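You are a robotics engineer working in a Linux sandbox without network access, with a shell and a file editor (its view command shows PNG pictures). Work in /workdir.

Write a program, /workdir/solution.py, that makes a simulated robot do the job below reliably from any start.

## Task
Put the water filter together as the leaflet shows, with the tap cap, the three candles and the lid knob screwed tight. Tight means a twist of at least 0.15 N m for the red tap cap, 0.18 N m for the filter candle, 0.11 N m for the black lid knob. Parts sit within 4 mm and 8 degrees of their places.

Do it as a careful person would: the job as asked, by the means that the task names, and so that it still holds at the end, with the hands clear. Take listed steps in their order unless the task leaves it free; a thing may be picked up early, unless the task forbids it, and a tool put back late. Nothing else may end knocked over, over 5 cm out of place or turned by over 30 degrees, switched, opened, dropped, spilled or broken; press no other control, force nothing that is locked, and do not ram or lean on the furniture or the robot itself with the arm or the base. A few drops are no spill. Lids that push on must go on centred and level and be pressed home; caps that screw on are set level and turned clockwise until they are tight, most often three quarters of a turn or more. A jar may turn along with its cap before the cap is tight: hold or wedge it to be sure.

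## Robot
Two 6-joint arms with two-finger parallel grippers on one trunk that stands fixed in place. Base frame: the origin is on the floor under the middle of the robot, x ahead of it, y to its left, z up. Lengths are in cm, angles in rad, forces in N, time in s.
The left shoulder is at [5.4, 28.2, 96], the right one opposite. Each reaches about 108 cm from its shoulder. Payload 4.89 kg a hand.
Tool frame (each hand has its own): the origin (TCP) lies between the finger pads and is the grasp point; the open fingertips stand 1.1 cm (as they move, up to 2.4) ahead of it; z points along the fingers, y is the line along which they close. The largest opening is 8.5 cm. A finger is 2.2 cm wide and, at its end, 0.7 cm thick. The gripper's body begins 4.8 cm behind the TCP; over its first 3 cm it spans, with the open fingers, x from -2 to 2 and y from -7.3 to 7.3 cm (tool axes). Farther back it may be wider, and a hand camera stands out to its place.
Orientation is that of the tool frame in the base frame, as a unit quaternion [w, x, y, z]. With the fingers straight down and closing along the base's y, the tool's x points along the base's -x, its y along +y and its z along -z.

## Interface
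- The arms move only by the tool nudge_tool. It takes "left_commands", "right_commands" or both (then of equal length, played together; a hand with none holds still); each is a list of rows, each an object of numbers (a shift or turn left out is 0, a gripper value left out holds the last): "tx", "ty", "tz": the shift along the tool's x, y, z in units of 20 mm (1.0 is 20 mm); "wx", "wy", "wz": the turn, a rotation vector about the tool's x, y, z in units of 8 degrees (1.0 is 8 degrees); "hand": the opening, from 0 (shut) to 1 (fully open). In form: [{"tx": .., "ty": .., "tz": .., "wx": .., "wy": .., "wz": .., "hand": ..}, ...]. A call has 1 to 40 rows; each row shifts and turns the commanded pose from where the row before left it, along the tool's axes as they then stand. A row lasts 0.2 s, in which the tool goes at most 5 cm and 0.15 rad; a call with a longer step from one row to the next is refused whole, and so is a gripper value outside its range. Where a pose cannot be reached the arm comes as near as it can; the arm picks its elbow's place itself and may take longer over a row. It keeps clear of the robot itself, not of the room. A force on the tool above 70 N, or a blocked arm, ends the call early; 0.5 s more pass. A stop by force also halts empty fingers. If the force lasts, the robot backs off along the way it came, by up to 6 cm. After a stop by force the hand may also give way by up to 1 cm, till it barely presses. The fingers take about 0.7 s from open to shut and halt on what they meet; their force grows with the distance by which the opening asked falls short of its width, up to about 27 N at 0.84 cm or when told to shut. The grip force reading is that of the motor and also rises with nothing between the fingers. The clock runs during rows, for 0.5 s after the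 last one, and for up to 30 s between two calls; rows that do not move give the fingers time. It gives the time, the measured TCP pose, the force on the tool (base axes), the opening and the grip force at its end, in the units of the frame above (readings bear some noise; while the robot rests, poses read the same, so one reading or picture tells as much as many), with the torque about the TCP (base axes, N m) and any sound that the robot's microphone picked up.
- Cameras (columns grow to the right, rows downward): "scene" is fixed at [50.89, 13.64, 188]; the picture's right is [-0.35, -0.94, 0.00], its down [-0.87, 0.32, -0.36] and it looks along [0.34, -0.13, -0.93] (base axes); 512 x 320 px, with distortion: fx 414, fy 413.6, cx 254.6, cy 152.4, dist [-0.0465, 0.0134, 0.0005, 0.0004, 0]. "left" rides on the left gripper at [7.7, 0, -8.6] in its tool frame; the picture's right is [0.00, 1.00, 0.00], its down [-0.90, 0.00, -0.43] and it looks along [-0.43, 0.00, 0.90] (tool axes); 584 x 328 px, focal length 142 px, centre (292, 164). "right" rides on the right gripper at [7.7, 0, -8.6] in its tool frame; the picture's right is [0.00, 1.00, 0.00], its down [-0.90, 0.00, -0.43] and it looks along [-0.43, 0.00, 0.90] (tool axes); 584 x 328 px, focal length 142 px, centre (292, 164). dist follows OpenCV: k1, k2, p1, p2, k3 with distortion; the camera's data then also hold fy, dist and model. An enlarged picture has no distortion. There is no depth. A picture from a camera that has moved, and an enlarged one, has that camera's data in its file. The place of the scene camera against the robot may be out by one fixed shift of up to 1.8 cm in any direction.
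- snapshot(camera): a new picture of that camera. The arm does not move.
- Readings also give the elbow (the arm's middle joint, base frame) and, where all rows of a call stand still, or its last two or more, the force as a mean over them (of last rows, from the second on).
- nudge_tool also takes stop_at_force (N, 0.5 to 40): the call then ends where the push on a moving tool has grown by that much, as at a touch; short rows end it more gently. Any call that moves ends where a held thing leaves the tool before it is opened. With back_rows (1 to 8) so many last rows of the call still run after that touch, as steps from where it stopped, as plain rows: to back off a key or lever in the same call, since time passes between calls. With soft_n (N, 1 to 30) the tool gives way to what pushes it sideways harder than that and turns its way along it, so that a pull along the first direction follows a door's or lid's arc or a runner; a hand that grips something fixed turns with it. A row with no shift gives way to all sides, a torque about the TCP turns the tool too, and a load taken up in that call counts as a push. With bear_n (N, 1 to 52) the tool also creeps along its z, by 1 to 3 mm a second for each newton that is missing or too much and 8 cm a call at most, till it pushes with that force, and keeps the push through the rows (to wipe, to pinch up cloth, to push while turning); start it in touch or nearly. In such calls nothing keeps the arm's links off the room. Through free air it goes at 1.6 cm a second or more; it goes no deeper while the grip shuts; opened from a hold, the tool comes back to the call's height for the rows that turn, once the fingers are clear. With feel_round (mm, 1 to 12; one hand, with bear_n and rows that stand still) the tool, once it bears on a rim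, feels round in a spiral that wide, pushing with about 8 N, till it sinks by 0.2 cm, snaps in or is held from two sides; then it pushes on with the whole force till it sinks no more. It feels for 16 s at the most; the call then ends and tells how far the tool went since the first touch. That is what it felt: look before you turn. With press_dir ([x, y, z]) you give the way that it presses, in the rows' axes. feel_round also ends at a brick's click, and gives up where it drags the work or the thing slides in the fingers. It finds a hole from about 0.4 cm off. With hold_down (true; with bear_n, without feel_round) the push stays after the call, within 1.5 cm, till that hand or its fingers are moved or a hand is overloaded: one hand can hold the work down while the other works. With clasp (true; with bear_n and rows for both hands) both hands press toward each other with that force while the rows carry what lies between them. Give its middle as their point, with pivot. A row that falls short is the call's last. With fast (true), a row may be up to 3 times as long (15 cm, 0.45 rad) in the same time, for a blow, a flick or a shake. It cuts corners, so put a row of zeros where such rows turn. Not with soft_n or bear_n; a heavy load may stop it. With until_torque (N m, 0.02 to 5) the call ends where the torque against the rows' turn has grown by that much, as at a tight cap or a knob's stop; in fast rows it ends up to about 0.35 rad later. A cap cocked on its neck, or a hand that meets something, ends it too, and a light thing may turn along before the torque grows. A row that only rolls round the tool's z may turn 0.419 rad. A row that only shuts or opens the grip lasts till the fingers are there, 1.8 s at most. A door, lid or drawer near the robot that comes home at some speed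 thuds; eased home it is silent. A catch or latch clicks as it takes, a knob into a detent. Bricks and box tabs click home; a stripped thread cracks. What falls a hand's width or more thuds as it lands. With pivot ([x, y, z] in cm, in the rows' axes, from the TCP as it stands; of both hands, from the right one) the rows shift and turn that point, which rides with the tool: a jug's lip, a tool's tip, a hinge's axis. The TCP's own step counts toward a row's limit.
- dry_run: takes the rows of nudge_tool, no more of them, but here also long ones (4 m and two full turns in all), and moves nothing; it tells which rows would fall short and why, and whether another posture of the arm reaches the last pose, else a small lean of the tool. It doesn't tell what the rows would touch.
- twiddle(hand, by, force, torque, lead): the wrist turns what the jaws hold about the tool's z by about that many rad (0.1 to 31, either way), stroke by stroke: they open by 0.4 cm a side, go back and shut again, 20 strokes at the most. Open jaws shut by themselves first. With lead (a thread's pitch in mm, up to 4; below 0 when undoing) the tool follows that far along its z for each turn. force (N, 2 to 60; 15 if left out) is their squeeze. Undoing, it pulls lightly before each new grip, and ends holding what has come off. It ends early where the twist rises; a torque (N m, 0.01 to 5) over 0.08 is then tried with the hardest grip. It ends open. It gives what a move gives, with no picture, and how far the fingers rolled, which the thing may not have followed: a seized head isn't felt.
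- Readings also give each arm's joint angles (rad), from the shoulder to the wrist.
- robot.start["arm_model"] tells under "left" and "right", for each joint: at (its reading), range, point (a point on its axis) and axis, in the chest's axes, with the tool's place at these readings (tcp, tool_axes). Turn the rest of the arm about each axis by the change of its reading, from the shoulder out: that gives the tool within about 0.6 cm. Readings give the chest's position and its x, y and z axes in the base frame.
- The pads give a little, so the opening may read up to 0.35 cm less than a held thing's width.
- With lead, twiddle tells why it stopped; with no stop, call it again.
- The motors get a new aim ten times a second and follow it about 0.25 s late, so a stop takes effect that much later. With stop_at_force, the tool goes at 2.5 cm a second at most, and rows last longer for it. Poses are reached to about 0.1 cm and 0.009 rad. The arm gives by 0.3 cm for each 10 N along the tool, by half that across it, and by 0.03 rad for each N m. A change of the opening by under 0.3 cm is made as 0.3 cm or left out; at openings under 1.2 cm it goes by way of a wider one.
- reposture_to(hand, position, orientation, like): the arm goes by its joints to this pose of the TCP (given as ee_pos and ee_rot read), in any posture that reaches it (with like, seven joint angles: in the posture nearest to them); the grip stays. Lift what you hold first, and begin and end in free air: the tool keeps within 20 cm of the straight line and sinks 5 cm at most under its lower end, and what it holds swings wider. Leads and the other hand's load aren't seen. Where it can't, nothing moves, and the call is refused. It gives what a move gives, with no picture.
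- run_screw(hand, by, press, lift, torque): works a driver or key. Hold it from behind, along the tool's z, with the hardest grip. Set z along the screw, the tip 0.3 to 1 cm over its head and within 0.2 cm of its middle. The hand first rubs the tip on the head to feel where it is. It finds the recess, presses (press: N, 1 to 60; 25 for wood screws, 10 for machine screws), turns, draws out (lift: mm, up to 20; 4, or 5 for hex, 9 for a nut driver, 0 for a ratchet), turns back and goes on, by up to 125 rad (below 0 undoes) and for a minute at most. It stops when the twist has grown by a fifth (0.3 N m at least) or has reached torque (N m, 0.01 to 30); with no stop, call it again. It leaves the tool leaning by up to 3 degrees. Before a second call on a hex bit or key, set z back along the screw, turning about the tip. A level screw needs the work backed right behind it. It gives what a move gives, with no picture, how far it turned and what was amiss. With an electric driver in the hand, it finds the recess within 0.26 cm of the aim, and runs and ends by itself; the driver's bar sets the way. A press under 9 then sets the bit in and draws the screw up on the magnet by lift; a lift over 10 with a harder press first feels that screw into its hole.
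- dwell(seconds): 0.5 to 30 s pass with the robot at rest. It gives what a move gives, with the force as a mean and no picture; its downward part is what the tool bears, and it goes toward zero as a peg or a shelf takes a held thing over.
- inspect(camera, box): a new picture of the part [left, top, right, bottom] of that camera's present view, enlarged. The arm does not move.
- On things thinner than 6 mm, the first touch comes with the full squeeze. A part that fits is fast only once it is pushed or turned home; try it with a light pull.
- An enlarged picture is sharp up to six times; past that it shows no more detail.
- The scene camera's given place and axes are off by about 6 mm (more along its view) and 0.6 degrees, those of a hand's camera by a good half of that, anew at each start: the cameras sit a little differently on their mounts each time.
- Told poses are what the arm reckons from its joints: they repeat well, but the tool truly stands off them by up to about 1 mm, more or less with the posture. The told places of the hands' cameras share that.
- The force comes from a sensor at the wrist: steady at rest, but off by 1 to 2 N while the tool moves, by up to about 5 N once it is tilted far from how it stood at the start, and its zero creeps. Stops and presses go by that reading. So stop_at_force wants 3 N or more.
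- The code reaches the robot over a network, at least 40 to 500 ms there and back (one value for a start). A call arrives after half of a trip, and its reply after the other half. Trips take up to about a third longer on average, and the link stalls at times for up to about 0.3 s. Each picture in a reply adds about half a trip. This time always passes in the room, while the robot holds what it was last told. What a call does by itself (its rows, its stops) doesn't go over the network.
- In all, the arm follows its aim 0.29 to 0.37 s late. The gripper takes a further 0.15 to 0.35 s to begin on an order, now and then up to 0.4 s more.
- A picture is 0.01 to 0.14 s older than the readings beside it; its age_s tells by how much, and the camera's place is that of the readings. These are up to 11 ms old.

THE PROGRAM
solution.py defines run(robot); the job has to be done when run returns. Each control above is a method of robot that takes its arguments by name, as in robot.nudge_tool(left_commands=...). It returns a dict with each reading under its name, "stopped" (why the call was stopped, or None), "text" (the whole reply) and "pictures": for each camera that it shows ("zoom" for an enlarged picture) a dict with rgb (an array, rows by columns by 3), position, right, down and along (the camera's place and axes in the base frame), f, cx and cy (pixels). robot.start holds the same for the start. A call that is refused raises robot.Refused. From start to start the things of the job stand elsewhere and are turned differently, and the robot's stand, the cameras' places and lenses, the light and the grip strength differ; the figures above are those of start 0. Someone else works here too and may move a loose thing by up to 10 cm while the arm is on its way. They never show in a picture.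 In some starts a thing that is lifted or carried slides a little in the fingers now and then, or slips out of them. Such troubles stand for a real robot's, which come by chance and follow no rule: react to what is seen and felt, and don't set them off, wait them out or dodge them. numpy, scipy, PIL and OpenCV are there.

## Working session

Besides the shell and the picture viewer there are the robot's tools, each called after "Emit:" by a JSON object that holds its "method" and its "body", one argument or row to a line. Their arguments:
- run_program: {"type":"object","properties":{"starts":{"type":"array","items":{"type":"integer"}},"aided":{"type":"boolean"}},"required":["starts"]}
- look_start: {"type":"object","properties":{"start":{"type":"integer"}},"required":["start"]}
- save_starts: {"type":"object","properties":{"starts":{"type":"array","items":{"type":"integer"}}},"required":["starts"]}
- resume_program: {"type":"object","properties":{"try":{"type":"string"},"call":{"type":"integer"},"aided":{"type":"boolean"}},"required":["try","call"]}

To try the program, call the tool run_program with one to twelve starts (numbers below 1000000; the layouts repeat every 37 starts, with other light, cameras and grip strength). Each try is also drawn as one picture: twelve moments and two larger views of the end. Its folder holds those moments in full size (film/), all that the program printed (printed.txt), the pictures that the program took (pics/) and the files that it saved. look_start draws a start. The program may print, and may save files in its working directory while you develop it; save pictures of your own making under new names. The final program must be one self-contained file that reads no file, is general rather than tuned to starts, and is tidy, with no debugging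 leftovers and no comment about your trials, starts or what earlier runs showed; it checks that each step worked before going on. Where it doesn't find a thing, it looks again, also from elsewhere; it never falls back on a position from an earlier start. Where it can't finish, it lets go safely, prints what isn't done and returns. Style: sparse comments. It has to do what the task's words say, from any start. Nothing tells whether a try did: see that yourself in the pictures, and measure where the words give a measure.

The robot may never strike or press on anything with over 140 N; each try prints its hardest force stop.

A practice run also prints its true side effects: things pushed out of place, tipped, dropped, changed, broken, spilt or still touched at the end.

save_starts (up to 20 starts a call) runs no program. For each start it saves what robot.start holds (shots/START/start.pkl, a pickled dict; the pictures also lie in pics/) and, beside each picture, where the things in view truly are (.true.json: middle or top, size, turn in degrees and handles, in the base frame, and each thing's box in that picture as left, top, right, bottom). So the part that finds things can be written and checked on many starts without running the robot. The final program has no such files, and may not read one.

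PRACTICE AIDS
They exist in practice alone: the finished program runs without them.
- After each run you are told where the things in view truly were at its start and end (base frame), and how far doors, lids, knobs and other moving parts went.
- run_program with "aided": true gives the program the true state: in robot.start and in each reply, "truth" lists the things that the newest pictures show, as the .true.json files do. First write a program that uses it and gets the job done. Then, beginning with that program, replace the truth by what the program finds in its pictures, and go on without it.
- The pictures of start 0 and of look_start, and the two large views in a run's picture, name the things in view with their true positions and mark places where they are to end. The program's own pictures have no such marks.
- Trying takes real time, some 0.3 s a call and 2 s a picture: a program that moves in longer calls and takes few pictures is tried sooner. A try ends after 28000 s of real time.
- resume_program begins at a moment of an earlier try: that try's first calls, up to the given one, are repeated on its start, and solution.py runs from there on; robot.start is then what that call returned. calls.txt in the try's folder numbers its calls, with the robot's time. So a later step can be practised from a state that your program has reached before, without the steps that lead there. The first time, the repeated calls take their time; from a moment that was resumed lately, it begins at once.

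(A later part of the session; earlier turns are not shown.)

```bash
cd /workdir && sed -n '421,$p' src/e_job.py
```

```text
    def note(self, *args):
        pass

    # ---- taking

    def plan(self, arm, body, base, yaw_change=None):
        """The hand's turn and tilt for taking the body and for setting it on its base: (yaw, yaw there, tilt, side)."""
        grip, seat = GRIPS[body.kind], SEATS[body.kind]
        goal = Body(body.kind, seat.place(base, 0 if seat.torque else seat.short + .4))
        rise = {'cartridge': 11, 'ring': 8.5, 'upper tank': 8.5}.get(body.kind, seat.entry + 3)
        opened, shut = hand_points(grip.width + grip.gap), hand_points(grip.width + .9)
        turns, strokes = np.arange(-120, 121, 10) * DEG, round(STROKE / (10 * DEG)) if seat.torque else 0
        liking = .7 * (-1) ** self.failures * (self.failures > 1)

        def cost(part, yaw, tilt, side, points, rise):
            pose, liked = grip.pose(part, yaw, tilt, side), arm.facing(part.pos) + liking
            # a part that leans is propped under its high side, so the fingers close along the level
            return self.strain(arm, points, pose, part, rise) + .3 * (yaw - liked) ** 2 + 40 * abs(pose[1][2, 1])

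        best = (np.inf,)
        on_rack = body.kind == 'washer' and abs(body.pos[2] - body.ground - RACK_HEIGHT) < .5
        yaws, there = [self.rack] if on_rack else arm.facing(body.pos) + turns, arm.facing(goal.pos) + turns
        for tilt in np.arange(0, 51, 5) * DEG:
            if grip.tilt_cost * tilt > best[0]:
                break
            for side in (-1, 1) if grip.radius else (0,):
                takes = [cost(body, yaw, tilt, side, opened, 4) + grip.tilt_cost * tilt for yaw in yaws]
                if yaw_change is not None:
                    for take, yaw in zip(takes, yaws):
                        put = cost(goal, yaw + yaw_change, tilt, side, shut, rise)
                        best = min(best, (take + put, yaw, yaw + yaw_change, tilt, side))
                    continue
                puts = np.array([cost(goal, yaw, tilt, side, shut, 0) for yaw in there])
                over = np.array([arm.spare_reach(raised(grip.pose(goal, yaw, tilt, side), rise)) < .7 for yaw in there])
                puts = [(puts[k - strokes:k + 1].mean() + puts[k - strokes:k + 1].max()) / 2
                        if k >= strokes and not over[k] else np.inf for k in range(len(puts))]
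                best = min(best, (min(takes) + min(puts), yaws[np.argmin(takes)], there[np.argmin(puts)], tilt, side))
        if not np.isfinite(best[0]):
            self.forget(body)
            raise Trouble(f'cannot reach the {body.kind}')
        self.note('plan', body.kind, best[0], np.round(np.array(best[1:4]) / DEG), best[4])
        return best[1:]

    def take(self, arm, body, grip, yaw, tilt, side=0):
        """Closes the fingers on the body."""
        around = [b for b in self.loose if span(b.middle - body.middle) < 14 + b.spread + body.spread and b is not body]
        tips = body.bottom + grip.tips
        rise = body.top + 2.5 - tips
        high = max([rise] + [b.top + 1.5 - tips for b in around])
        self.travel(arm, raised(grip.pose(body, yaw, tilt, side), high), opening=grip.width + grip.gap)
        gone = around and self.failures < 2 and self.forget_gone(arm.look(body, margin=12), around)
        if gone:
            raise Trouble(f'the {gone[0].kind} is not where it was')
        self.forget(body)
        if self.measure(arm, body, 1.) is False:
            raise Trouble(f'the {body.kind} is not where it was')
        pose = grip.pose(body, yaw, tilt, side)
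        if high > rise + .5 and arm.creep(raised(pose, rise), 5):
            raise Trouble('the hand met something on its way down')
        arm.move(raised(pose, rise - 1), trust=.5)
        if arm.creep(pose) or self.measure(arm, body, .4) is False:
            raise Trouble(f'the fingers do not stand round the {body.kind}')
        width = arm.grip(grip.shut)
        self.note('width', width, arm.told('finger_force'))
        if not -.45 < width - grip.width < .25:
            arm.grip(grip.width + grip.gap)
            raise Trouble(f'the fingers did not close on the {body.kind}')
        arm.hold(body)
        arm.load.pos[1] = -side * grip.radius
        self.grip, self.origin = grip, (body.copy(), pose[1])

    def set_down(self, arm, goal, near):
        """Lowers the held part until it rests on something, where and as the goal stands."""
        pose = arm.pose_for(goal.pos, near, goal.rot[:, 2])
        self.travel(arm, raised(pose, 3))
        if not arm.creep(raised(pose, 1), trust=1):
            arm.creep(raised(pose, -1.5), 3, step=.15)

    def plan_tipping(self, arm, body, any_way=True):
        """How best to take a fallen part: (cost, grip, yaw, tilt, whether it can then be tipped toward standing)."""
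        foot, ways = bearing(-body.rot[:, 2]), []
        holds = [(LowGrip(body), YAWS if body.head_down else (foot, foot + np.pi))]
        if any_way and not body.head_down:
            holds += [(LowGrip(body, along=share * body.shape.height), (foot, foot + np.pi))
                      for share in (-.3, -.15, .15, .3)]
            holds.append((LowGrip(body, by_ends=True), (foot - np.pi / 2, foot + np.pi / 2)))
        for grip, yaws in holds:
            points = hand_points(grip.width + grip.gap)
            for yaw, tilt in product(wrap(np.array(yaws)), TIP * np.array([1, .5, 0, -.5, -1])):
                right_way = body.head_down or body.shape.reversible or np.cos(yaw - foot) > 0
                tips = grip is holds[0][0] and tilt == TIP and right_way
                cost = self.strain(arm, points, grip.pose(body, yaw, tilt), body) + .2 * yaw ** 2
                cost += 0 if tips else 5 + abs(tilt) + abs(grip.along) + grip.by_ends
                ways.append((cost, grip, yaw, tilt, tips))
        return min(ways, key=lambda way: way[0])

    def plan_laying(self, arm, tilt):
        """A free place for the held part, with the hand at a tilt: (the part lying there, the hand's axes)."""
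        points, best = hand_points(arm.opening + 2), (np.inf,)
        for x, y, yaw in product(range(66, 88, 3), range(0, 43, 3), YAWS):
            near = tool_axes(yaw, tilt)
            axis = near @ arm.load.rot[:, 2]
            level = swing(axis, np.sign(axis[2]) * UP if abs(axis[2]) > .7 else heading(bearing(axis)))
            place = np.array([x, y * np.sign(arm.shoulder[1]), TABLE])
            goal = resting(arm.load.kind, place, level @ near @ arm.load.rot)
            room = min(span(goal.middle - b.middle) - b.spread for b in self.bodies())
            cost = max(0, 8 - room) + .03 * span(goal.middle - arm.pose[0])
            if cost < best[0]:
                cost += self.strain(arm, points, arm.pose_for(goal.pos, near, goal.rot[:, 2]), goal)
            if cost < best[0] and span(goal.rot[:, 2]) > .7:
                cost += self.plan_tipping(arm, goal, any_way=False)[0]
            if cost < best[0]:
                best = cost, goal, near
        if not np.isfinite(best[0]):
            raise Trouble(f'there is no free place for the {arm.load.kind}')
        self.note('lay', best[1].middle, best[1].lean / DEG, yaw_of(best[2]) / DEG, best[0])
        return best[1:]

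    def tip_up(self, arm, body):
        """Tips a fallen part a quarter turn toward standing or, with no room for that, moves it to a free place."""
        cost, grip, yaw, tilt, tips = self.plan_tipping(arm, body)
        self.note('tip', body.kind, body.middle, body.lean / DEG, yaw / DEG, tilt / DEG, tips, cost, grip.by_ends, grip.along)
        if not np.isfinite(cost):
            self.forget(body)
            raise Trouble(f'cannot reach the {body.kind}')
        self.take(arm, body, grip, yaw, tilt)
        arm.move(raised(arm.commanded, 1.5), step=.6)
        goal, near = self.plan_laying(arm, tilt - np.pi / 2 * tips)
        self.set_down(arm, goal, near)
        self.release(arm, grip.gap)
        if not self.examine(arm, goal):
            raise Trouble(f'the {body.kind} has rolled away')

    def release(self, arm, gap):
        arm.grip(self.grip.width + gap)
        self.let_go, arm.load = arm.held().pos, None
        arm.move(raised(arm.commanded, 4), step=1.5, trust=1)

    def standing(self, arm, kind):
        """The next part of a kind, stood up again if it has fallen over."""
        self.find_again(arm)
        for _ in range(4):
            if not self.part(kind).fallen:
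                return self.part(kind)
            self.tip_up(arm, self.part(kind))
        raise Trouble(f'the {kind} does not stand')

    def holds(self, arm):
        return max(self.grip.width - .5, self.grip.shut + .12) < arm.opening < self.grip.width + .5

    def check_load(self, arm):
        """Measures how the part sits in the fingers."""
        kind = arm.load.kind
        if not self.holds(arm):
            raise Trouble(f'the {kind} has slipped out of the fingers')
        view = arm.look(arm.held(), margin=1.2)
        before, axes = arm.held(view.tool), view.tool[1]
        others = self.bodies()
        big = before.shape.radius > 5
        squash = axes @ np.diag([1, arm.opening / 3.2 if kind == 'washer' else 1, 1]) @ axes.T
        body, value, share = refine(view, Body(kind, before.pos, squash @ before.rot), .8, others, axes.T[[0, 2]],
                                    slack=(.4, .3 if big else .03, .4, .1 if big else .01, .1, 1e-4), axes=axes,
                                    reach=.6 if big else .2)
        self.note('load', view, body, others, value, share, (body.pos - before.pos) @ axes)
        if share < .2:
            return
        if value < SURE * (.8 if body.shape.glass else 1):
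            raise Trouble(f'the {kind} has slid in the fingers')
        body.rot = swing(before.rot[:, 2], unit(body.rot[:, 2])) @ before.rot
        sight = unit(before.middle - view.eye)
        if not big and np.linalg.norm(np.cross(body.pos - before.pos, sight)) < .12:
            body.pos -= sight * ((body.pos - before.pos) @ sight)
        arm.hold(body, view.tool)

    # ---- placing

    def lower(self, arm, base, near):
        """Brings the held part over its base and lets it down into its seat."""
        kind, seat = arm.load.kind, SEATS[arm.load.kind]

        def pose(height, aside=0.):
            return arm.pose_for(seat.place(base, height) + aside * heading(yaw_of(near)), near)

        hover, landmarks = seat.entry + (3 if kind == 'candle' else 2), [base] + self.fixed(CARRIERS.get(base.kind))
        around = [b.top - seat.place(base)[2] + 1.5 for b in self.fixed('candle') if arm.load.shape.radius > 5]
        self.travel(arm, pose(max([hover] + around)))
        for aside in (0, .12, -.12, 0):
            self.check_load(arm)
            if arm.creep(pose(hover), 5):
                continue
            if all(self.track(arm, b, .5, least_share=.35) is False for b in landmarks):
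                raise Trouble(f'the {base.kind} is not where it was')
            if not any(arm.creep(pose(seat.entry + height, aside), trust=1) for height in (1, .3)):
                self.note('over', arm.held().pos - seat.place(base))
                for force in (3,) if kind == 'washer' else (4, 6):
                    arm.creep(pose(seat.short - .5, aside), force, step=.15)
                    height = (arm.held().pos - seat.place(base))[2]
                    self.note('down', force, arm.held().pos - seat.place(base))
                    if height < seat.short + .25:
                        break
                if height < seat.caught:
                    return
            arm.move(raised(arm.commanded, hover), step=1)
        raise Trouble(f'the {kind} does not go into its seat')

    def steer(self, base, foot):
        """Where to hold a part that stands at foot, so that the plate keeps its turn and the lid is over the tank."""
        if base.kind == 'stud':
            self.turn_plate(base, foot)
            centre = self.fixed('plate')[0].pos
            return centre + turn(np.clip(self.plate_turn(foot - centre), -.05, .05) * UP) @ (foot - centre)
        if base.kind == 'lid':
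            self.note('steer', self.fixed('tank')[0].pos - foot)
            return foot + np.clip(self.fixed('tank')[0].pos - foot, -.15, .15) * [1, 1, 0]
        return foot

    def screw(self, arm, base):
        """Turns the held part clockwise, stroke by stroke, until it is tight."""
        kind, seat = arm.load.kind, SEATS[arm.load.kind]
        rot, foot, width = arm.commanded[1], arm.held(arm.commanded).pos, arm.opening
        left = THREAD * np.clip((foot - seat.place(base))[2] / seat.short + .1, 0, 1)
        self.origin, slow = None, False

        def pose(angle, depth=0.):
            return raised(turned((foot - rot @ arm.load.pos, rot), foot, -angle), -depth)

        def sunk(angle):
            return seat.short * np.clip(angle, 0, max(left, 0)) / THREAD

        for count in range(int(2 * THREAD / STROKE)):
            overdue = left < -3 * STROKE
            give = SOFTNESS * seat.press * (1.5 if slow or overdue or count == 0 else 1)
            step = 2 if slow else 8.15 if left > 1.2 * STROKE else 5
            angles = np.arange(0, STROKE + 1e-6, step * DEG)[:37]
            idle = arm.twist(foot) if slow else 0
            stopped = arm.follow([arm.commanded, pose(0, give / 2)] + [pose(a, sunk(a) + give) for a in angles], 0.,
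                                 until_torque=seat.torque * (1.2 if overdue else 1.5))
            angle = yaw_of(rot) - yaw_of(arm.pose[1])
            self.note('stroke', count, angle / DEG, arm.told('contact_force'), bool(stopped), arm.told('ft_torque')[2], self.robot.t)
            if stopped and 'torque' not in stopped:
                raise Trouble(stopped)
            if arm.opening < width - .4:
                raise Trouble(f'the fingers have lost the {kind}')
            for _ in range(3 if stopped and slow and angle < 25 * DEG else 0):
                arm.follow([pose(a, sunk(angle) + give) for a in angle + np.arange(0, seat.snug + 1e-6, 2 * DEG)])
                angle, twist = angle + seat.snug, arm.twist(foot) - idle
                self.note('twist', kind, twist, idle)
                if twist > 1.25 * seat.torque:
                    return
            foot = foot - sunk(angle) * UP
            left, slow = left - angle, bool(stopped)
            back = np.linspace(angle, 0, int(max(angle, 0) / (8.3 * DEG)) + 2)
            arm.follow([arm.commanded] + [pose(a) for a in back[1:]], width + .9)
            if count == 0 or count % 3 == 1:
                body = Body(kind, arm.held().pos)
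                if self.measure(arm, body, .4, (.5, .5, .5) + FLAT[3:], held=True):
                    foot = self.steer(base, foot + body.pos - arm.held().pos)
                    arm.follow([pose(0)])
        raise Trouble(f'the {kind} does not get tight')

    def press(self, arm, point, force, opening=0.):
        """Presses straight down on a point with the lowest edge of the fingertips."""
        rot = arm.commanded[1]
        pose = point - rot @ [min(1, -3 * rot[2, 0]), 0, finger_tip(opening)], rot
        self.travel(arm, raised(pose, 2), opening=opening)
        if arm.creep(raised(pose, -1)):
            arm.bear(force, 3)
        arm.move(raised(pose, 4), step=1.5, trust=1)

    def settle_washer(self, arm, stud):
        """Pushes a washer down if it has jammed high on its stud, and returns it as it should then lie."""
        low, high = (Body('washer', stud.pos + height * UP) for height in (0, 1.4))
        for force in (0, 5, 10):
            if force:
                self.press(arm, stud.pos + 1.2 * UP, force, opening=1.9)
            view = arm.look(low, high)
            self.note('settle', force, brightness(view, high, self.bodies()) - brightness(view, low, self.bodies()))
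            # its shadow has the same outline, but is less dark
            if brightness(view, low, self.bodies()) < brightness(view, high, self.bodies()):
                return low
        raise Trouble('the washer does not go down its stud')

    # ---- checking

    @staticmethod
    def play(body):
        """How a part that has been let go may shift and lean."""
        lean = .1 if body.shape.radius > 2 else 1e-4
        return .2, .2, 1, lean, lean, 1e-4

    def sits(self, body, base):
        miss = body.pos - SEATS[body.kind].place(base)
        self.note('seated', body.kind, miss, body.lean / DEG)
        return abs(miss[2]) < .25 and span(miss) < 1.5 and body.lean < 4 * DEG

    def seen_seated(self, arm, body, base):
        return self.measure(arm, body, .6, self.play(body)) and self.sits(body, base)

    def on_seat(self, arm, kind, base):
        """The part, if it has been left on or in its seat."""
        seat, others = SEATS[kind], self.bodies()
        if self.let_go is None or span(self.let_go - base.pos) > 8:
            return None
        guesses = [Body(kind, seat.place(base, height)) for height in np.arange(0, seat.entry + .3, .4)]
        self.visit(arm, guesses[0], 22, 0, 25 * DEG)
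        view = arm.look(guesses[0], guesses[-1], margin=2)
        guesses = [refine(view, guess, 1, others, slack=self.play(guess))[0] for guess in guesses]
        body = max(guesses, key=lambda guess: quality(view, guess, others)[0])
        self.note('onseat', view, body, others, *quality(view, body, others), body.pos - seat.place(base))
        return body if quality(view, body, others)[0] > .8 * LEAST_QUALITY[kind] else None

    # ---- the steps

    def base_for(self, kind):
        bases = self.fixed(SEATS[kind].base)
        free = [b for b in bases if all(span(b.pos - other.pos) > 2 for other in self.fixed(kind))]
        return max(free, key=lambda b: span(b.pos - getattr(self, SEATS[kind].side).shoulder))

    def put_in(self, arm, body, base, on_thread=False):
        """Takes the body to its seat, screws it in if need be, and lets go. Returns it as it should then stand."""
        seat, yaw_change = SEATS[body.kind], None
        if body.kind == 'plate':
            self.visit(arm, body, 20)
            self.measure(arm, body)
            yaw_change = self.plate_turn(self.find_studs(arm, body)[0].pos - body.pos)
        yaw, there, tilt, side = self.plan(arm, body, base, yaw_change)
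        self.take(arm, body, GRIPS[body.kind], there if on_thread else yaw, tilt, side)
        if not on_thread:
            arm.move(raised(arm.commanded, 1.5), step=.6)
            self.check_load(arm)
            self.lower(arm, base, tool_axes(there, tilt))
        if seat.torque:
            self.screw(arm, base)
        self.release(arm, .9)
        return Body(body.kind, np.r_[self.let_go[:2], seat.place(base)[2]])

    def fit_part(self, kind, base):
        seat = SEATS[kind]
        arm = getattr(self, seat.side)
        body = self.on_seat(arm, kind, base)
        if body is None:
            self.let_go = None
            body = self.standing(arm, kind)
            self.look_at(arm, base)
            body = self.put_in(arm, body, base)
        elif seat.torque or not (kind in ('cartridge', 'washer') or self.sits(body, base)):
            body = self.put_in(arm, body, base, on_thread=bool(seat.torque))
        if kind == 'washer':
            body = self.settle_washer(arm, base)
        for force in (20, 35, 50) if kind == 'cartridge' else (0,):
            if force:
                self.press(arm, body.pos + (body.shape.height + .3) * UP, force)
            if self.seen_seated(arm, body, base):
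                if kind == 'candle':
                    self.turn_plate(base, body.pos)
                self.built.append(Body(kind, seat.place(base)))
                self.let_go = None
                return
        raise Trouble(f'the {kind} does not sit in its place')

    def note_studs(self):
        plate = self.fixed('plate')[0]
        self.look_at(self.left, plate)
        self.built += self.find_studs(self.left, plate)

    def note_axis(self):
        """Measures from two sides where the lower tank stands under the lid, as the play of the parts adds up."""
        tank, upper, lid = self.fixed('tank', 'upper tank', 'lid')
        views = []
        for swivel in (-.8, .8):
            self.visit(self.right, upper, 34, swivel, 30 * DEG)
            views.append(self.right.look(tank, lid))
        low, high = (fit(views, b.copy(), self.bodies(b), (3, 3, .3) + FLAT[3:], reach=.7) for b in (tank, lid))
        self.note('axis', views[0], low, self.bodies(tank), low.pos - high.pos, *[quality(v, b, self.bodies(o), .3) for v in views for b, o in ((low, tank), (high, lid))])
        self.note('examine2', views[1], high, self.bodies(lid))
        if span(low.pos - high.pos) < .7:
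            tank.pos[:2] = (lid.pos + low.pos - high.pos)[:2]

    def take_stock(self):
        self.find_all()
        self.loose.sort(key=lambda b: b.pos[0])
        washers = [b.pos for b in self.loose if b.kind == 'washer']
        if len(washers) < 2:
            raise Trouble('cannot find the washers')
        self.rack = bearing(washers[-1] - washers[0])
        tank = self.part('tank')
        self.forget(tank)
        self.built = [tank, Body('tap', tank.pos + [-TAP_RADIUS, 0, TAP_FOOT])]

    def recover(self, arm):
        """Puts back what the hand still holds, and draws it clear."""
        if arm.load:
            self.let_go = arm.held().pos
            if self.origin and self.holds(arm):
                try:
                    self.set_down(arm, *self.origin)
                except Trouble as trouble:
                    print(f'While putting the {arm.load.kind} back: {trouble}.')
                self.let_go = arm.held().pos
        if arm.load or arm.told('finger_force') > 3:
            arm.grip(min(arm.opening + 1.2, FULL_OPENING))
        arm.load = None
        arm.move(raised(arm.commanded, 5), step=1.5, trust=1)

    def persist(self, step, *arguments):
        """Does a step; where it goes wrong, tidies up and tries again."""
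        for self.failures in range(ATTEMPTS):
            try:
                return step(*arguments)
            except Trouble as trouble:
                print(f'Setback: {trouble}.')
                self.recover(self.active)
                if self.failures == ATTEMPTS - 1:
                    raise

    def prepare(self):
        self.persist(self.park, self.left)
        self.persist(self.find_all)
        self.persist(self.calibrate, self.left, 'plate')
        self.persist(self.calibrate, self.right, 'sieve')
        self.persist(self.take_stock)
        self.persist(self.find_filter, self.right)

    def assemble(self):
        for kind in STEPS[self.done:]:
            self.note('step', kind)
            self.persist(self.fit_part, kind, self.base_for(kind))
            self.done += 1
            if kind == 'plate':
                self.persist(self.note_studs)
            elif kind == 'lid':
                self.persist(self.note_axis)


def run(robot):
    job = Job(robot)
    try:
        job.prepare()
        job.assemble()
        print('The filter is put together.')
    except Trouble as trouble:
        print(f'Stopped: {trouble}. Not done: {", ".join(STEPS[job.done:])}.')
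    try:
        job.persist(job.park, job.active)
    except Trouble as trouble:
        print(f'The hand could not draw back: {trouble}.')
```

Emit:
{"method": "run_program", "body": {
  "starts": [188,190],
  "aided": false
}}

```text
start 188: the program ran to its end; ended at 1399 s after 651 calls; force stops 0; side effects: none; picture: runs/052_start188/film.png
truly, at the start (base frame, cm): steel lower tank middle [82.1, -3.0, 80.2], turned -94.0 degrees; orange valve pin middle [72.3, -14.7, 75.7], turned -70.0 degrees; mineral cartridge middle [71.7, -26.9, 77.4], turned -105.0 degrees; candle plate middle [89.9, 18.6, 75.6], turned -85.0 degrees; black washer middle [109.5, 34.5, 75.5], turned -82.0 degrees; black washer middle [103.1, 33.6, 75.5], turned -82.0 degrees; black washer middle [96.7, 32.6, 75.5], turned -82.0 degrees; yellow sealing ring middle [74.6, 39.7, 74.4], turned -81.0 degrees; clear upper tank middle [83.0, -48.2, 79.0], turned -78.0 degrees; blue sieve middle [91.9, -21.6, 74.9], turned -92.0 degrees; steel lid middle [69.6, 17.9, 76.1], turned -90.0 degrees; red tap cap middle [62.7, -10.3, 75.5], turned -95.0 degrees; filter candle middle [80.0, -16.4, 77.6], turned -74.0 degrees; filter candle middle [80.2, -24.1, 77.6], turned -76.0 degrees; filter candle middle [83.7, -33.5, 77.6], turned -107.0 degrees; black lid knob middle [94.2, -35.2, 75.2], turned -79.0 degrees
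truly, at the end (base frame, cm): steel lower tank middle [81.8, -3.4, 80.2], turned -96.0 degrees; orange valve pin middle [72.5, -2.3, 80.3], turned -60.0 degrees; mineral cartridge middle [84.3, -3.7, 80.8], turned -90.0 degrees; candle plate middle [84.4, -3.7, 87.3], turned -97.0 degrees; black washer middle [82.8, 0.0, 87.2], turned -156.0 degrees; black washer middle [81.9, -6.9, 87.2], turned 168.0 degrees; black washer middle [88.3, -4.2, 87.2], turned -97.0 degrees; yellow sealing ring middle [84.3, -3.7, 87.4], turned 177.0 degrees; clear upper tank middle [84.4, -3.7, 92.9], turned -67.0 degrees; blue sieve middle [84.3, -3.8, 97.4], turned -87.0 degrees; steel lid middle [84.2, -3.8, 99.7], turned -112.0 degrees; red tap cap middle [72.4, -2.3, 81.0], turned -118.0 degrees; filter candle middle [88.3, -4.2, 91.1], turned -50.0 degrees; filter candle middle [82.8, 0.0, 91.1], turned -23.0 degrees; filter candle middle [82.0, -6.9, 91.1], turned -1.0 degrees; black lid knob middle [84.2, -3.8, 101.7], turned -17.0 degrees
The filter is put together.

start 190: the program ran to its end; ended at 1414 s after 671 calls; force stops 0; side effects: none; picture: runs/052_start190/film.png
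truly, at the start (base frame, cm): steel lower tank middle [83.9, -3.6, 80.2], turned -92.0 degrees; orange valve pin middle [67.8, -7.7, 75.7], turned -109.0 degrees; mineral cartridge middle [69.6, -26.3, 77.4], turned -93.0 degrees; candle plate middle [97.9, 16.6, 75.6], turned -101.0 degrees; black washer middle [100.3, 36.8, 75.5], turned -81.0 degrees; black washer middle [93.9, 35.8, 75.5], turned -81.0 degrees; black washer middle [87.4, 34.8, 75.5], turned -81.0 degrees; yellow sealing ring middle [72.7, 39.3, 74.4], turned -107.0 degrees; clear upper tank middle [72.2, -41.3, 79.0], turned -86.0 degrees; blue sieve middle [94.8, -21.5, 74.9], turned -90.0 degrees; steel lid middle [78.2, 16.3, 76.1], turned -93.0 degrees; red tap cap middle [68.2, -16.6, 75.5], turned -107.0 degrees; filter candle middle [74.0, -16.0, 77.6], turned -89.0 degrees; filter candle middle [82.0, -17.4, 77.6], turned -85.0 degrees; filter candle middle [77.2, -25.4, 77.6], turned -72.0 degrees; black lid knob middle [91.1, -40.2, 75.2], turned -89.0 degrees
truly, at the end (base frame, cm): steel lower tank middle [75.7, -5.5, 80.2], turned -97.0 degrees; orange valve pin middle [66.4, -4.4, 80.3], turned -159.0 degrees; mineral cartridge middle [78.2, -5.7, 80.8], turned -49.0 degrees; candle plate middle [78.3, -5.8, 87.3], turned -97.0 degrees; black washer middle [76.7, -2.2, 87.2], turned -159.0 degrees; black washer middle [75.9, -9.0, 87.2], turned -44.0 degrees; black washer middle [82.3, -6.3, 87.2], turned -100.0 degrees; yellow sealing ring middle [78.3, -5.8, 87.4], turned 149.0 degrees; clear upper tank middle [78.3, -5.8, 92.9], turned -58.0 degrees; blue sieve middle [78.3, -5.7, 97.4], turned -84.0 degrees; steel lid middle [78.2, -5.7, 99.7], turned -113.0 degrees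; red tap cap middle [66.4, -4.4, 81.0], turned -89.0 degrees; filter candle middle [82.3, -6.3, 91.1], turned -96.0 degrees; filter candle middle [75.9, -9.0, 91.1], turned -90.0 degrees; filter candle middle [76.8, -2.1, 91.1], turned -19.0 degrees; black lid knob middle [78.2, -5.7, 101.7], turned -29.0 degrees
The filter is put together.
```

```bash
cd /workdir && cp solution.py tmp/solution_052.py && cp -r src tmp/src_052 && md5sum solution.py && cat tmp/judge.py
```

```text
6fe1fb929e4b419a69da9ac3be451348  solution.py
import sys,re,numpy as np
Z={'orange valve pin':80.3,'red tap cap':81.0,'mineral cartridge':80.8,'candle plate':87.3,'black washer':87.2,'filter candle':91.1,'yellow sealing ring':87.4,'clear upper tank':92.9,'blue sieve':97.4,'steel lid':99.7,'black lid knob':101.7}
for line in sys.stdin:
    if not line.strip(): continue
    tag,rest=line.split(':',1)
    T=[(m[1].strip(),np.array(eval(m[2])),float(m[3])) for m in re.finditer(r'([a-z ]+) middle (\[.*?\]), turned (\S+)',rest)]
    n,c,y=T[0]; h=np.array([np.cos(np.radians(y+90)),np.sin(np.radians(y+90)),0]); a=c+2.5*h
    worst=(0,'')
    for n,p,t in T[1:]:
        r=np.hypot(*(p-a)[:2])
        side=np.hypot(*(p-(a-11.92*h))[:2]) if n in('orange valve pin','red tap cap') else abs(r-4) if n in('black washer','filter candle') else r
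        worst=max(worst,(np.hypot(side,p[2]-Z[n]),n))
    print(tag,len(T),'worst %.2f %s'%worst,'plate turn',[t-y for n,p,t in T if n=='candle plate'])
```

Emit:
{"method": "run_program", "body": {
  "starts": [20,21,22,23,24,25,26,27,28,29],
  "aided": false
}}

```text
start 20: the program ran to its end; ended at 1432 s after 653 calls; force stops 0; side effects: none; picture: runs/053_start20/film.png
truly, at the start (base frame, cm): steel lower tank middle [87.4, -3.1, 80.2], turned -94.0 degrees; orange valve pin middle [64.6, -4.5, 75.7], turned -103.0 degrees; mineral cartridge middle [65.2, -23.9, 77.4], turned -101.0 degrees; candle plate middle [91.1, 16.6, 75.6], turned -82.0 degrees; black washer middle [100.1, 35.4, 75.5], turned -107.0 degrees; black washer middle [93.9, 37.2, 75.5], turned -107.0 degrees; black washer middle [87.6, 39.1, 75.5], turned -107.0 degrees; yellow sealing ring middle [70.5, 38.6, 74.4], turned -94.0 degrees; clear upper tank middle [75.3, -46.9, 79.0], turned -99.0 degrees; blue sieve middle [92.7, -21.6, 74.9], turned -89.0 degrees; steel lid middle [71.1, 16.5, 76.1], turned -84.0 degrees; red tap cap middle [68.0, -13.6, 75.5], turned -101.0 degrees; filter candle middle [78.8, -15.7, 77.6], turned -107.0 degrees; filter candle middle [73.4, -24.0, 77.6], turned -110.0 degrees; filter candle middle [81.3, -30.7, 77.6], turned -83.0 degrees; black lid knob middle [95.4, -34.7, 75.2], turned -117.0 degrees
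truly, at the end (base frame, cm): steel lower tank middle [86.8, -3.1, 80.2], turned -99.0 degrees; orange valve pin middle [77.5, -1.6, 80.3], turned -114.0 degrees; mineral cartridge middle [89.2, -3.5, 80.8], turned -93.0 degrees; candle plate middle [89.4, -3.4, 87.3], turned -100.0 degrees; black washer middle [88.0, 0.3, 87.2], turned -161.0 degrees; black washer middle [86.8, -6.4, 87.2], turned 174.0 degrees; yellow sealing ring middle [89.4, -3.5, 87.4], turned 170.0 degrees; clear upper tank middle [89.3, -3.4, 92.9], turned -119.0 degrees; blue sieve middle [89.4, -3.3, 97.4], turned -84.0 degrees; steel lid middle [89.3, -3.3, 99.7], turned -103.0 degrees; red tap cap middle [77.5, -1.6, 81.0], turned -147.0 degrees; filter candle middle [88.0, 0.3, 91.1], turned -65.0 degrees; filter candle middle [93.3, -4.2, 91.1], turned -66.0 degrees; filter candle middle [86.8, -6.5, 91.1], turned -21.0 degrees; black lid knob middle [89.3, -3.3, 101.7], turned -56.0 degrees
The filter is put together.

start 21: the program ran to its end; ended at 1426 s after 672 calls; force stops 0; side effects: none; picture: runs/053_start21/film.png
truly, at the start (base frame, cm): steel lower tank middle [85.2, -2.8, 80.2], turned -85.0 degrees; orange valve pin middle [65.1, -15.0, 75.7], turned -62.0 degrees; mineral cartridge middle [63.7, -25.0, 77.4], turned -92.0 degrees; candle plate middle [94.9, 18.2, 75.6], turned -90.0 degrees; black washer middle [99.7, 37.9, 75.5], turned -67.0 degrees; black washer middle [93.7, 35.4, 75.5], turned -67.0 degrees; black washer middle [87.7, 32.9, 75.5], turned -67.0 degrees; yellow sealing ring middle [71.6, 38.0, 74.4], turned -105.0 degrees; clear upper tank middle [72.9, -44.7, 79.0], turned -126.0 degrees; blue sieve middle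 [93.7, -24.0, 74.9], turned -89.0 degrees; steel lid middle [73.9, 17.1, 76.1], turned -84.0 degrees; red tap cap middle [65.5, -4.6, 75.5], turned -67.0 degrees; filter candle middle [80.4, -16.5, 77.6], turned -107.0 degrees; filter candle middle [76.1, -24.7, 77.6], turned -88.0 degrees; filter candle middle [73.4, -17.1, 77.6], turned -88.0 degrees; black lid knob middle [93.8, -38.9, 75.2], turned -84.0 degrees
truly, at the end (base frame, cm): steel lower tank middle [84.9, -2.9, 80.2], turned -85.0 degrees; orange valve pin middle [75.5, -3.7, 80.3], turned -56.0 degrees; mineral cartridge middle [87.4, -2.7, 80.8], turned -70.0 degrees; candle plate middle [87.5, -2.7, 87.3], turned -87.0 degrees; black washer middle [85.2, 0.6, 87.2], turned -148.0 degrees; black washer middle [85.7, -6.2, 87.2], turned 179.0 degrees; black washer middle [91.5, -2.5, 87.2], turned -87.0 degrees; yellow sealing ring middle [87.4, -2.7, 87.4], turned 156.0 degrees; clear upper tank middle [87.4, -2.8, 92.9], turned -155.0 degrees; blue sieve middle [87.3, -2.9, 97.4], turned -83.0 degrees; steel lid middle [87.3, -3.0, 99.7], turned -107.0 degrees; red tap cap middle [75.5, -3.7, 81.0], turned -80.0 degrees; filter candle middle [85.7, -6.3, 91.1], turned -61.0 degrees; filter candle middle [85.3, 0.6, 91.1], turned -37.0 degrees; filter candle middle [91.5, -2.5, 91.1], turned -43.0 degrees; black lid knob middle [87.3, -3.0, 101.7], turned -20.0 degrees
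Setback: the cartridge is not where it was.
The filter is put together.

start 22: the program ran to its end; ended at 1376 s after 661 calls; force stops 0; side effects: none; picture: runs/053_start22/film.png
truly, at the start (base frame, cm): steel lower tank middle [80.7, -2.9, 80.2], turned -92.0 degrees; orange valve pin middle [67.3, -3.3, 75.7], turned -80.0 degrees; mineral cartridge middle [73.1, -25.6, 77.4], turned -114.0 degrees; candle plate middle [95.4, 17.4, 75.6], turned -85.0 degrees; black washer middle [101.5, 32.2, 75.5], turned -108.0 degrees; black washer middle [95.3, 34.2, 75.5], turned -108.0 degrees; black washer middle [89.1, 36.2, 75.5], turned -108.0 degrees; yellow sealing ring middle [72.1, 37.1, 74.4], turned -112.0 degrees; clear upper tank middle [71.7, -46.5, 79.0], turned -79.0 degrees; blue sieve middle [96.6, -21.3, 74.9], turned -87.0 degrees; steel lid middle [70.2, 16.1, 76.1], turned -90.0 degrees; red tap cap middle [64.5, -18.7, 75.5], turned -71.0 degrees; filter candle middle [81.3, -16.0, 77.6], turned -65.0 degrees; filter candle middle [79.8, -22.8, 77.6], turned -89.0 degrees; filter candle middle [82.7, -32.1, 77.6], turned -86.0 degrees; black lid knob middle [90.4, -33.6, 75.2], turned -52.0 degrees
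truly, at the end (base frame, cm): steel lower tank middle [80.7, -2.9, 80.2], turned -93.0 degrees; orange valve pin middle [71.3, -2.5, 80.3], turned -81.0 degrees; mineral cartridge middle [83.2, -2.9, 80.8], turned -105.0 degrees; candle plate middle [83.3, -3.0, 87.3], turned -93.0 degrees; black washer middle [81.5, 0.6, 87.2], turned -157.0 degrees; black washer middle [81.1, -6.3, 87.2], turned 159.0 degrees; black washer middle [87.3, -3.2, 87.2], turned -97.0 degrees; yellow sealing ring middle [83.2, -3.0, 87.4], turned 148.0 degrees; clear upper tank middle [83.3, -3.0, 92.9], turned -66.0 degrees; blue sieve middle [83.2, -2.9, 97.4], turned -75.0 degrees; steel lid middle [83.3, -2.8, 99.7], turned -112.0 degrees; red tap cap middle [71.3, -2.4, 81.0], turned -61.0 degrees; filter candle middle [81.5, 0.6, 91.1], turned -57.0 degrees; filter candle middle [87.3, -3.2, 91.1], turned -38.0 degrees; filter candle middle [81.1, -6.3, 91.1], turned -28.0 degrees; black lid knob middle [83.3, -2.8, 101.7], turned 18.0 degrees
Setback: the fingers do not stand round the cartridge.
The filter is put together.

start 23: the program ran to its end; ended at 1474 s after 661 calls; force stops 0; side effects: none; picture: runs/053_start23/film.png
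truly, at the start (base frame, cm): steel lower tank middle [83.0, -1.9, 80.2], turned -88.0 degrees; orange valve pin middle [68.4, -1.4, 75.7], turned -83.0 degrees; mineral cartridge middle [66.4, -27.6, 77.4], turned -96.0 degrees; candle plate middle [93.6, 19.7, 75.6], turned -85.0 degrees; black washer middle [98.0, 34.1, 75.5], turned -118.0 degrees; black washer middle [92.3, 37.2, 75.5], turned -118.0 degrees; black washer middle [86.5, 40.3, 75.5], turned -118.0 degrees; yellow sealing ring middle [71.9, 40.0, 74.4], turned -100.0 degrees; clear upper tank middle [74.3, -45.3, 79.0], turned -105.0 degrees; blue sieve middle [93.3, -21.9, 74.9], turned -80.0 degrees; steel lid middle [69.4, 16.3, 76.1], turned -93.0 degrees; red tap cap middle [66.5, -15.9, 75.5], turned -74.0 degrees; filter candle middle [78.7, -17.5, 77.6], turned -89.0 degrees; filter candle middle [79.8, -24.5, 77.6], turned -80.0 degrees; filter candle middle [73.5, -29.7, 77.6], turned -101.0 degrees; black lid knob middle [96.6, -38.8, 75.2], turned -113.0 degrees
truly, at the end (base frame, cm): steel lower tank middle [82.6, -1.9, 80.2], turned -89.0 degrees; orange valve pin middle [73.1, -2.0, 80.3], turned -85.0 degrees; mineral cartridge middle [85.2, -1.9, 80.8], turned -79.0 degrees; candle plate middle [85.2, -1.9, 87.3], turned -91.0 degrees; black washer middle [83.3, 1.6, 87.2], turned -157.0 degrees; black washer middle [83.1, -5.3, 87.2], turned 169.0 degrees; yellow sealing ring middle [85.1, -1.9, 87.4], turned 160.0 degrees; clear upper tank middle [85.2, -2.0, 92.9], turned -114.0 degrees; blue sieve middle [85.1, -2.0, 97.4], turned -81.0 degrees; steel lid middle [85.1, -2.0, 99.7], turned -115.0 degrees; red tap cap middle [73.2, -2.0, 81.0], turned -80.0 degrees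; filter candle middle [83.3, 1.6, 91.1], turned -32.0 degrees; filter candle middle [83.1, -5.3, 91.1], turned -36.0 degrees; filter candle middle [89.2, -2.0, 91.1], turned -25.0 degrees; black lid knob middle [85.1, -2.0, 101.7], turned -51.0 degrees
The filter is put together.

start 24: the program ran to its end; ended at 1392 s after 647 calls; force stops 0; side effects: none; picture: runs/053_start24/film.png
truly, at the start (base frame, cm): steel lower tank middle [83.0, -2.0, 80.2], turned -88.0 degrees; orange valve pin middle [61.8, -7.3, 75.7], turned -69.0 degrees; mineral cartridge middle [70.2, -25.8, 77.4], turned -98.0 degrees; candle plate middle [100.1, 17.1, 75.6], turned -91.0 degrees; black washer middle [100.6, 38.9, 75.5], turned -66.0 degrees; black washer middle [94.7, 36.3, 75.5], turned -66.0 degrees; black washer middle [88.8, 33.6, 75.5], turned -66.0 degrees; yellow sealing ring middle [74.4, 39.1, 74.4], turned -97.0 degrees; clear upper tank middle [77.4, -42.4, 79.0], turned -85.0 degrees; blue sieve middle [91.7, -23.3, 74.9], turned -90.0 degrees; steel lid middle [79.6, 17.4, 76.1], turned -93.0 degrees; red tap cap middle [69.1, -17.5, 75.5], turned -85.0 degrees; filter candle middle [79.5, -15.8, 77.6], turned -110.0 degrees; filter candle middle [77.7, -23.5, 77.6], turned -117.0 degrees; filter candle middle [80.2, -29.7, 77.6], turned -83.0 degrees; black lid knob middle [94.8, -36.0, 75.2], turned -108.0 degrees
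truly, at the end (base frame, cm): steel lower tank middle [82.5, -2.0, 80.2], turned -93.0 degrees; orange valve pin middle [73.0, -1.6, 80.3], turned -73.0 degrees; mineral cartridge middle [85.1, -2.0, 80.8], turned -85.0 degrees; candle plate middle [85.1, -2.1, 87.3], turned -92.0 degrees; black washer middle [83.2, 1.4, 87.2], turned -150.0 degrees; black washer middle [83.0, -5.4, 87.2], turned 166.0 degrees; black washer middle [89.0, -2.2, 87.2], turned -90.0 degrees; yellow sealing ring middle [85.0, -2.1, 87.4], turned 163.0 degrees; clear upper tank middle [85.0, -2.1, 92.9], turned -86.0 degrees; blue sieve middle [85.0, -2.1, 97.4], turned -84.0 degrees; steel lid middle [84.9, -2.0, 99.7], turned -113.0 degrees; red tap cap middle [73.1, -1.6, 81.0], turned -69.0 degrees; filter candle middle [83.2, 1.5, 91.1], turned -74.0 degrees; filter candle middle [89.1, -2.2, 91.1], turned -59.0 degrees; filter candle middle [83.0, -5.5, 91.1], turned -60.0 degrees; black lid knob middle [84.9, -2.0, 101.7], turned -44.0 degrees
The filter is put together.

start 25: the program ran to its end; ended at 462 s after 203 calls; force stops 0; side effects: none; picture: runs/053_start25/film.png
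truly, at the start (base frame, cm): steel lower tank middle [80.4, -3.5, 80.2], turned -86.0 degrees; orange valve pin middle [63.8, -1.5, 75.7], turned -115.0 degrees; mineral cartridge middle [74.1, -21.2, 77.4], turned -104.0 degrees; candle plate middle [90.6, 16.4, 75.6], turned -91.0 degrees; black washer middle [101.9, 29.7, 75.5], turned -113.0 degrees; black washer middle [95.9, 32.2, 75.5], turned -113.0 degrees; black washer middle [89.9, 34.7, 75.5], turned -113.0 degrees; yellow sealing ring middle [73.1, 36.5, 74.4], turned -100.0 degrees; clear upper tank middle [72.3, -43.2, 79.0], turned -101.0 degrees; blue sieve middle [95.2, -22.2, 74.9], turned -85.0 degrees; steel lid middle [71.1, 16.0, 76.1], turned -97.0 degrees; red tap cap middle [67.1, -17.6, 75.5], turned -56.0 degrees; filter candle middle [82.2, -16.2, 77.6], turned -114.0 degrees; filter candle middle [80.6, -22.1, 77.6], turned -88.0 degrees; filter candle middle [71.9, -30.2, 77.6], turned -95.0 degrees; black lid knob middle [93.8, -35.7, 75.2], turned -102.0 degrees
truly, at the end (base frame, cm): steel lower tank middle [80.3, -3.6, 80.2], turned -87.0 degrees; orange valve pin middle [70.9, -4.2, 80.3], turned -118.0 degrees; mineral cartridge middle [72.0, -9.6, 76.3], turned -145.0 degrees; candle plate middle [90.6, 16.4, 75.6], turned -91.0 degrees; black washer middle [101.9, 29.7, 75.5], turned -113.0 degrees; black washer middle [95.9, 32.2, 75.5], turned -113.0 degrees; black washer middle [89.9, 34.7, 75.5], turned -113.0 degrees; yellow sealing ring middle [73.1, 36.5, 74.4], turned -100.0 degrees; clear upper tank middle [72.3, -43.2, 79.0], turned -101.0 degrees; blue sieve middle [95.2, -22.2, 74.9], turned -85.0 degrees; steel lid middle [71.1, 16.0, 76.1], turned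 -97.0 degrees; red tap cap middle [70.9, -4.1, 81.0], turned -47.0 degrees; filter candle middle [82.2, -16.2, 77.6], turned -114.0 degrees; filter candle middle [80.6, -22.1, 77.6], turned -88.0 degrees; filter candle middle [71.9, -30.2, 77.6], turned -95.0 degrees; black lid knob middle [93.8, -35.7, 75.2], turned -102.0 degrees
Setback: stopped in row 10 (right hand): the held thing left the tool; the commanded pose is now the measured one.
Setback: the fingers do not stand round the cartridge.
Setback: the fingers do not stand round the cartridge.
Setback: the fingers do not stand round the cartridge.
Setback: the fingers do not stand round the cartridge.
Stopped: the fingers do not stand round the cartridge. Not done: cartridge, plate, washer, washer, washer, candle, candle, candle, ring, upper tank, sieve, lid, knob.

start 26: the program ran to its end; ended at 1427 s after 650 calls; force stops 0; side effects: none; picture: runs/053_start26/film.png
truly, at the start (base frame, cm): steel lower tank middle [80.9, -2.7, 80.2], turned -86.0 degrees; orange valve pin middle [73.0, -15.7, 75.7], turned -104.0 degrees; mineral cartridge middle [73.5, -22.5, 77.4], turned -124.0 degrees; candle plate middle [103.5, 14.1, 75.6], turned -106.0 degrees; black washer middle [97.1, 32.8, 75.5], turned -88.0 degrees; black washer middle [90.6, 32.6, 75.5], turned -88.0 degrees; black washer middle [84.1, 32.3, 75.5], turned -88.0 degrees; yellow sealing ring middle [70.4, 35.7, 74.4], turned -85.0 degrees; clear upper tank middle [77.6, -42.3, 79.0], turned -92.0 degrees; blue sieve middle [94.8, -21.5, 74.9], turned -90.0 degrees; steel lid middle [71.5, 17.3, 76.1], turned -88.0 degrees; red tap cap middle [63.6, -17.1, 75.5], turned -92.0 degrees; filter candle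 middle [80.2, -16.8, 77.6], turned -83.0 degrees; filter candle middle [83.2, -23.5, 77.6], turned -87.0 degrees; filter candle middle [70.8, -30.1, 77.6], turned -68.0 degrees; black lid knob middle [89.1, -33.9, 75.2], turned -85.0 degrees
truly, at the end (base frame, cm): steel lower tank middle [80.8, -2.6, 80.2], turned -91.0 degrees; orange valve pin middle [71.3, -2.4, 80.3], turned 5.0 degrees; mineral cartridge middle [83.4, -2.6, 80.8], turned -112.0 degrees; candle plate middle [83.4, -2.6, 87.3], turned -94.0 degrees; black washer middle [81.7, 1.0, 87.2], turned -153.0 degrees; black washer middle [81.1, -5.9, 87.2], turned 153.0 degrees; black washer middle [87.4, -2.9, 87.2], turned -92.0 degrees; yellow sealing ring middle [83.4, -2.6, 87.4], turned 156.0 degrees; clear upper tank middle [83.4, -2.6, 92.9], turned -84.0 degrees; blue sieve middle [83.3, -2.4, 97.4], turned -83.0 degrees; steel lid middle [83.3, -2.3, 99.7], turned -114.0 degrees; red tap cap middle [71.4, -2.4, 81.0], turned -82.0 degrees; filter candle middle [81.7, 1.0, 91.1], turned -66.0 degrees; filter candle middle [81.2, -5.9, 91.1], turned -30.0 degrees; filter candle middle [87.4, -2.9, 91.1], turned -6.0 degrees; black lid knob middle [83.3, -2.3, 101.7], turned -17.0 degrees
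The filter is put together.

start 27: the program ran to its end; ended at 1454 s after 650 calls; force stops 0; side effects: none; picture: runs/053_start27/film.png
truly, at the start (base frame, cm): steel lower tank middle [86.5, -3.6, 80.2], turned -89.0 degrees; orange valve pin middle [67.4, -15.1, 75.7], turned -73.0 degrees; mineral cartridge middle [73.2, -30.5, 77.4], turned -78.0 degrees; candle plate middle [93.7, 17.5, 75.6], turned -71.0 degrees; black washer middle [98.9, 37.7, 75.5], turned -82.0 degrees; black washer middle [92.5, 36.8, 75.5], turned -82.0 degrees; black washer middle [86.0, 35.9, 75.5], turned -82.0 degrees; yellow sealing ring middle [68.7, 37.0, 74.4], turned -90.0 degrees; clear upper tank middle [79.4, -48.4, 79.0], turned -99.0 degrees; blue sieve middle [94.8, -21.5, 74.9], turned -90.0 degrees; steel lid middle [70.3, 15.0, 76.1], turned -82.0 degrees; red tap cap middle [68.4, -5.3, 75.5], turned -102.0 degrees; filter candle middle [78.4, -17.1, 77.6], turned -78.0 degrees; filter candle middle [83.5, -24.1, 77.6], turned -92.0 degrees; filter candle middle [66.6, -23.8, 77.6], turned -77.0 degrees; black lid knob middle [94.4, -38.0, 75.2], turned -79.0 degrees
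truly, at the end (base frame, cm): steel lower tank middle [86.1, -3.8, 80.2], turned -94.0 degrees; orange valve pin middle [76.7, -3.1, 80.3], turned -84.0 degrees; mineral cartridge middle [88.6, -3.9, 80.8], turned -65.0 degrees; candle plate middle [88.7, -3.9, 87.3], turned -92.0 degrees; black washer middle [86.8, -0.4, 87.2], turned -149.0 degrees; black washer middle [86.6, -7.4, 87.2], turned -174.0 degrees; black washer middle [92.8, -4.1, 87.2], turned -90.0 degrees; yellow sealing ring middle [88.7, -3.9, 87.4], turned -180.0 degrees; clear upper tank middle [88.7, -4.0, 92.9], turned -108.0 degrees; blue sieve middle [88.7, -4.0, 97.4], turned -87.0 degrees; steel lid middle [88.7, -3.9, 99.7], turned -99.0 degrees; red tap cap middle [76.7, -3.2, 81.0], turned -120.0 degrees; filter candle middle [86.9, -0.4, 91.1], turned -33.0 degrees; filter candle middle [86.6, -7.3, 91.1], turned -51.0 degrees; filter candle middle [92.7, -4.1, 91.1], turned -31.0 degrees; black lid knob middle [88.7, -3.9, 101.7], turned -13.0 degrees
The filter is put together.

start 28: the program ran to its end; ended at 1524 s after 659 calls; force stops 0; side effects: none; picture: runs/053_start28/film.png
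truly, at the start (base frame, cm): steel lower tank middle [86.5, -3.2, 80.2], turned -92.0 degrees; orange valve pin middle [68.1, -6.6, 75.7], turned -120.0 degrees; mineral cartridge middle [68.3, -21.8, 77.4], turned -98.0 degrees; candle plate middle [92.7, 15.9, 75.6], turned -80.0 degrees; black washer middle [101.0, 36.1, 75.5], turned -78.0 degrees; black washer middle [94.6, 34.7, 75.5], turned -78.0 degrees; black washer middle [88.3, 33.3, 75.5], turned -78.0 degrees; yellow sealing ring middle [73.3, 38.6, 74.4], turned -99.0 degrees; clear upper tank middle [75.0, -46.3, 79.0], turned -76.0 degrees; blue sieve middle [93.4, -23.0, 74.9], turned -83.0 degrees; steel lid middle [71.7, 16.5, 76.1], turned -94.0 degrees; red tap cap middle [71.1, -14.3, 75.5], turned -55.0 degrees; filter candle middle [78.6, -16.9, 77.6], turned -127.0 degrees; filter candle middle [79.3, -23.5, 77.6], turned -109.0 degrees; filter candle middle [73.3, -33.0, 77.6], turned -110.0 degrees; black lid knob middle [89.9, -35.7, 75.2], turned -116.0 degrees
truly, at the end (base frame, cm): steel lower tank middle [86.3, -3.3, 80.2], turned -91.0 degrees; orange valve pin middle [76.9, -3.1, 80.3], turned -118.0 degrees; mineral cartridge middle [88.9, -3.3, 80.8], turned -86.0 degrees; candle plate middle [89.0, -3.4, 87.3], turned -94.0 degrees; black washer middle [87.3, 0.3, 87.2], turned -157.0 degrees; black washer middle [86.7, -6.7, 87.2], turned 177.0 degrees; black washer middle [93.0, -3.7, 87.2], turned -98.0 degrees; yellow sealing ring middle [88.9, -3.4, 87.4], turned 162.0 degrees; clear upper tank middle [89.0, -3.4, 92.9], turned -95.0 degrees; blue sieve middle [88.9, -3.6, 97.4], turned -79.0 degrees; steel lid middle [88.8, -3.5, 99.7], turned -112.0 degrees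; red tap cap middle [76.9, -3.1, 81.0], turned -5.0 degrees; filter candle middle [87.2, 0.2, 91.1], turned -36.0 degrees; filter candle middle [86.7, -6.7, 91.1], turned -44.0 degrees; filter candle middle [93.0, -3.6, 91.1], turned -34.0 degrees; black lid knob middle [88.8, -3.5, 101.7], turned -52.0 degrees
The filter is put together.

start 29: the program ran to its end; ended at 1587 s after 663 calls; force stops 0; side effects: none; picture: runs/053_start29/film.png
truly, at the start (base frame, cm): steel lower tank middle [80.7, -2.3, 80.2], turned -95.0 degrees; orange valve pin middle [61.7, 1.6, 75.7], turned -109.0 degrees; mineral cartridge middle [64.6, -25.8, 77.4], turned -101.0 degrees; candle plate middle [90.2, 18.6, 75.6], turned -91.0 degrees; black washer middle [105.0, 32.4, 75.5], turned -109.0 degrees; black washer middle [98.8, 34.6, 75.5], turned -109.0 degrees; black washer middle [92.7, 36.7, 75.5], turned -109.0 degrees; yellow sealing ring middle [74.8, 40.8, 74.4], turned -111.0 degrees; clear upper tank middle [70.9, -42.5, 79.0], turned -97.0 degrees; blue sieve middle [93.7, -24.0, 74.9], turned -96.0 degrees; steel lid middle [71.0, 17.1, 76.1], turned -84.0 degrees; red tap cap middle [68.5, -15.1, 75.5], turned -78.0 degrees; filter candle middle [81.4, -15.7, 77.6], turned -89.0 degrees; filter candle middle [73.3, -23.7, 77.6], turned -60.0 degrees; filter candle middle [80.9, -27.6, 77.6], turned -86.0 degrees; black lid knob middle [93.0, -39.9, 75.2], turned -83.0 degrees
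truly, at the end (base frame, cm): steel lower tank middle [80.5, -2.4, 80.2], turned -95.0 degrees; orange valve pin middle [71.1, -1.5, 80.3], turned -114.0 degrees; mineral cartridge middle [83.0, -2.6, 80.8], turned -85.0 degrees; candle plate middle [83.1, -2.6, 87.3], turned -98.0 degrees; black washer middle [81.6, 1.1, 87.2], turned -158.0 degrees; black washer middle [80.7, -5.8, 87.2], turned -52.0 degrees; black washer middle [87.1, -3.2, 87.2], turned -99.0 degrees; yellow sealing ring middle [83.1, -2.6, 87.4], turned 146.0 degrees; clear upper tank middle [83.0, -2.6, 92.9], turned -87.0 degrees; blue sieve middle [83.1, -2.6, 97.4], turned -81.0 degrees; steel lid middle [83.0, -2.5, 99.7], turned -104.0 degrees; red tap cap middle [71.1, -1.6, 81.0], turned -83.0 degrees; filter candle middle [80.7, -5.8, 91.1], turned -67.0 degrees; filter candle middle [87.1, -3.1, 91.1], turned -9.0 degrees; filter candle middle [81.6, 1.1, 91.1], turned -29.0 degrees; black lid knob middle [83.0, -2.5, 101.7], turned -5.0 degrees
The filter is put together.
```

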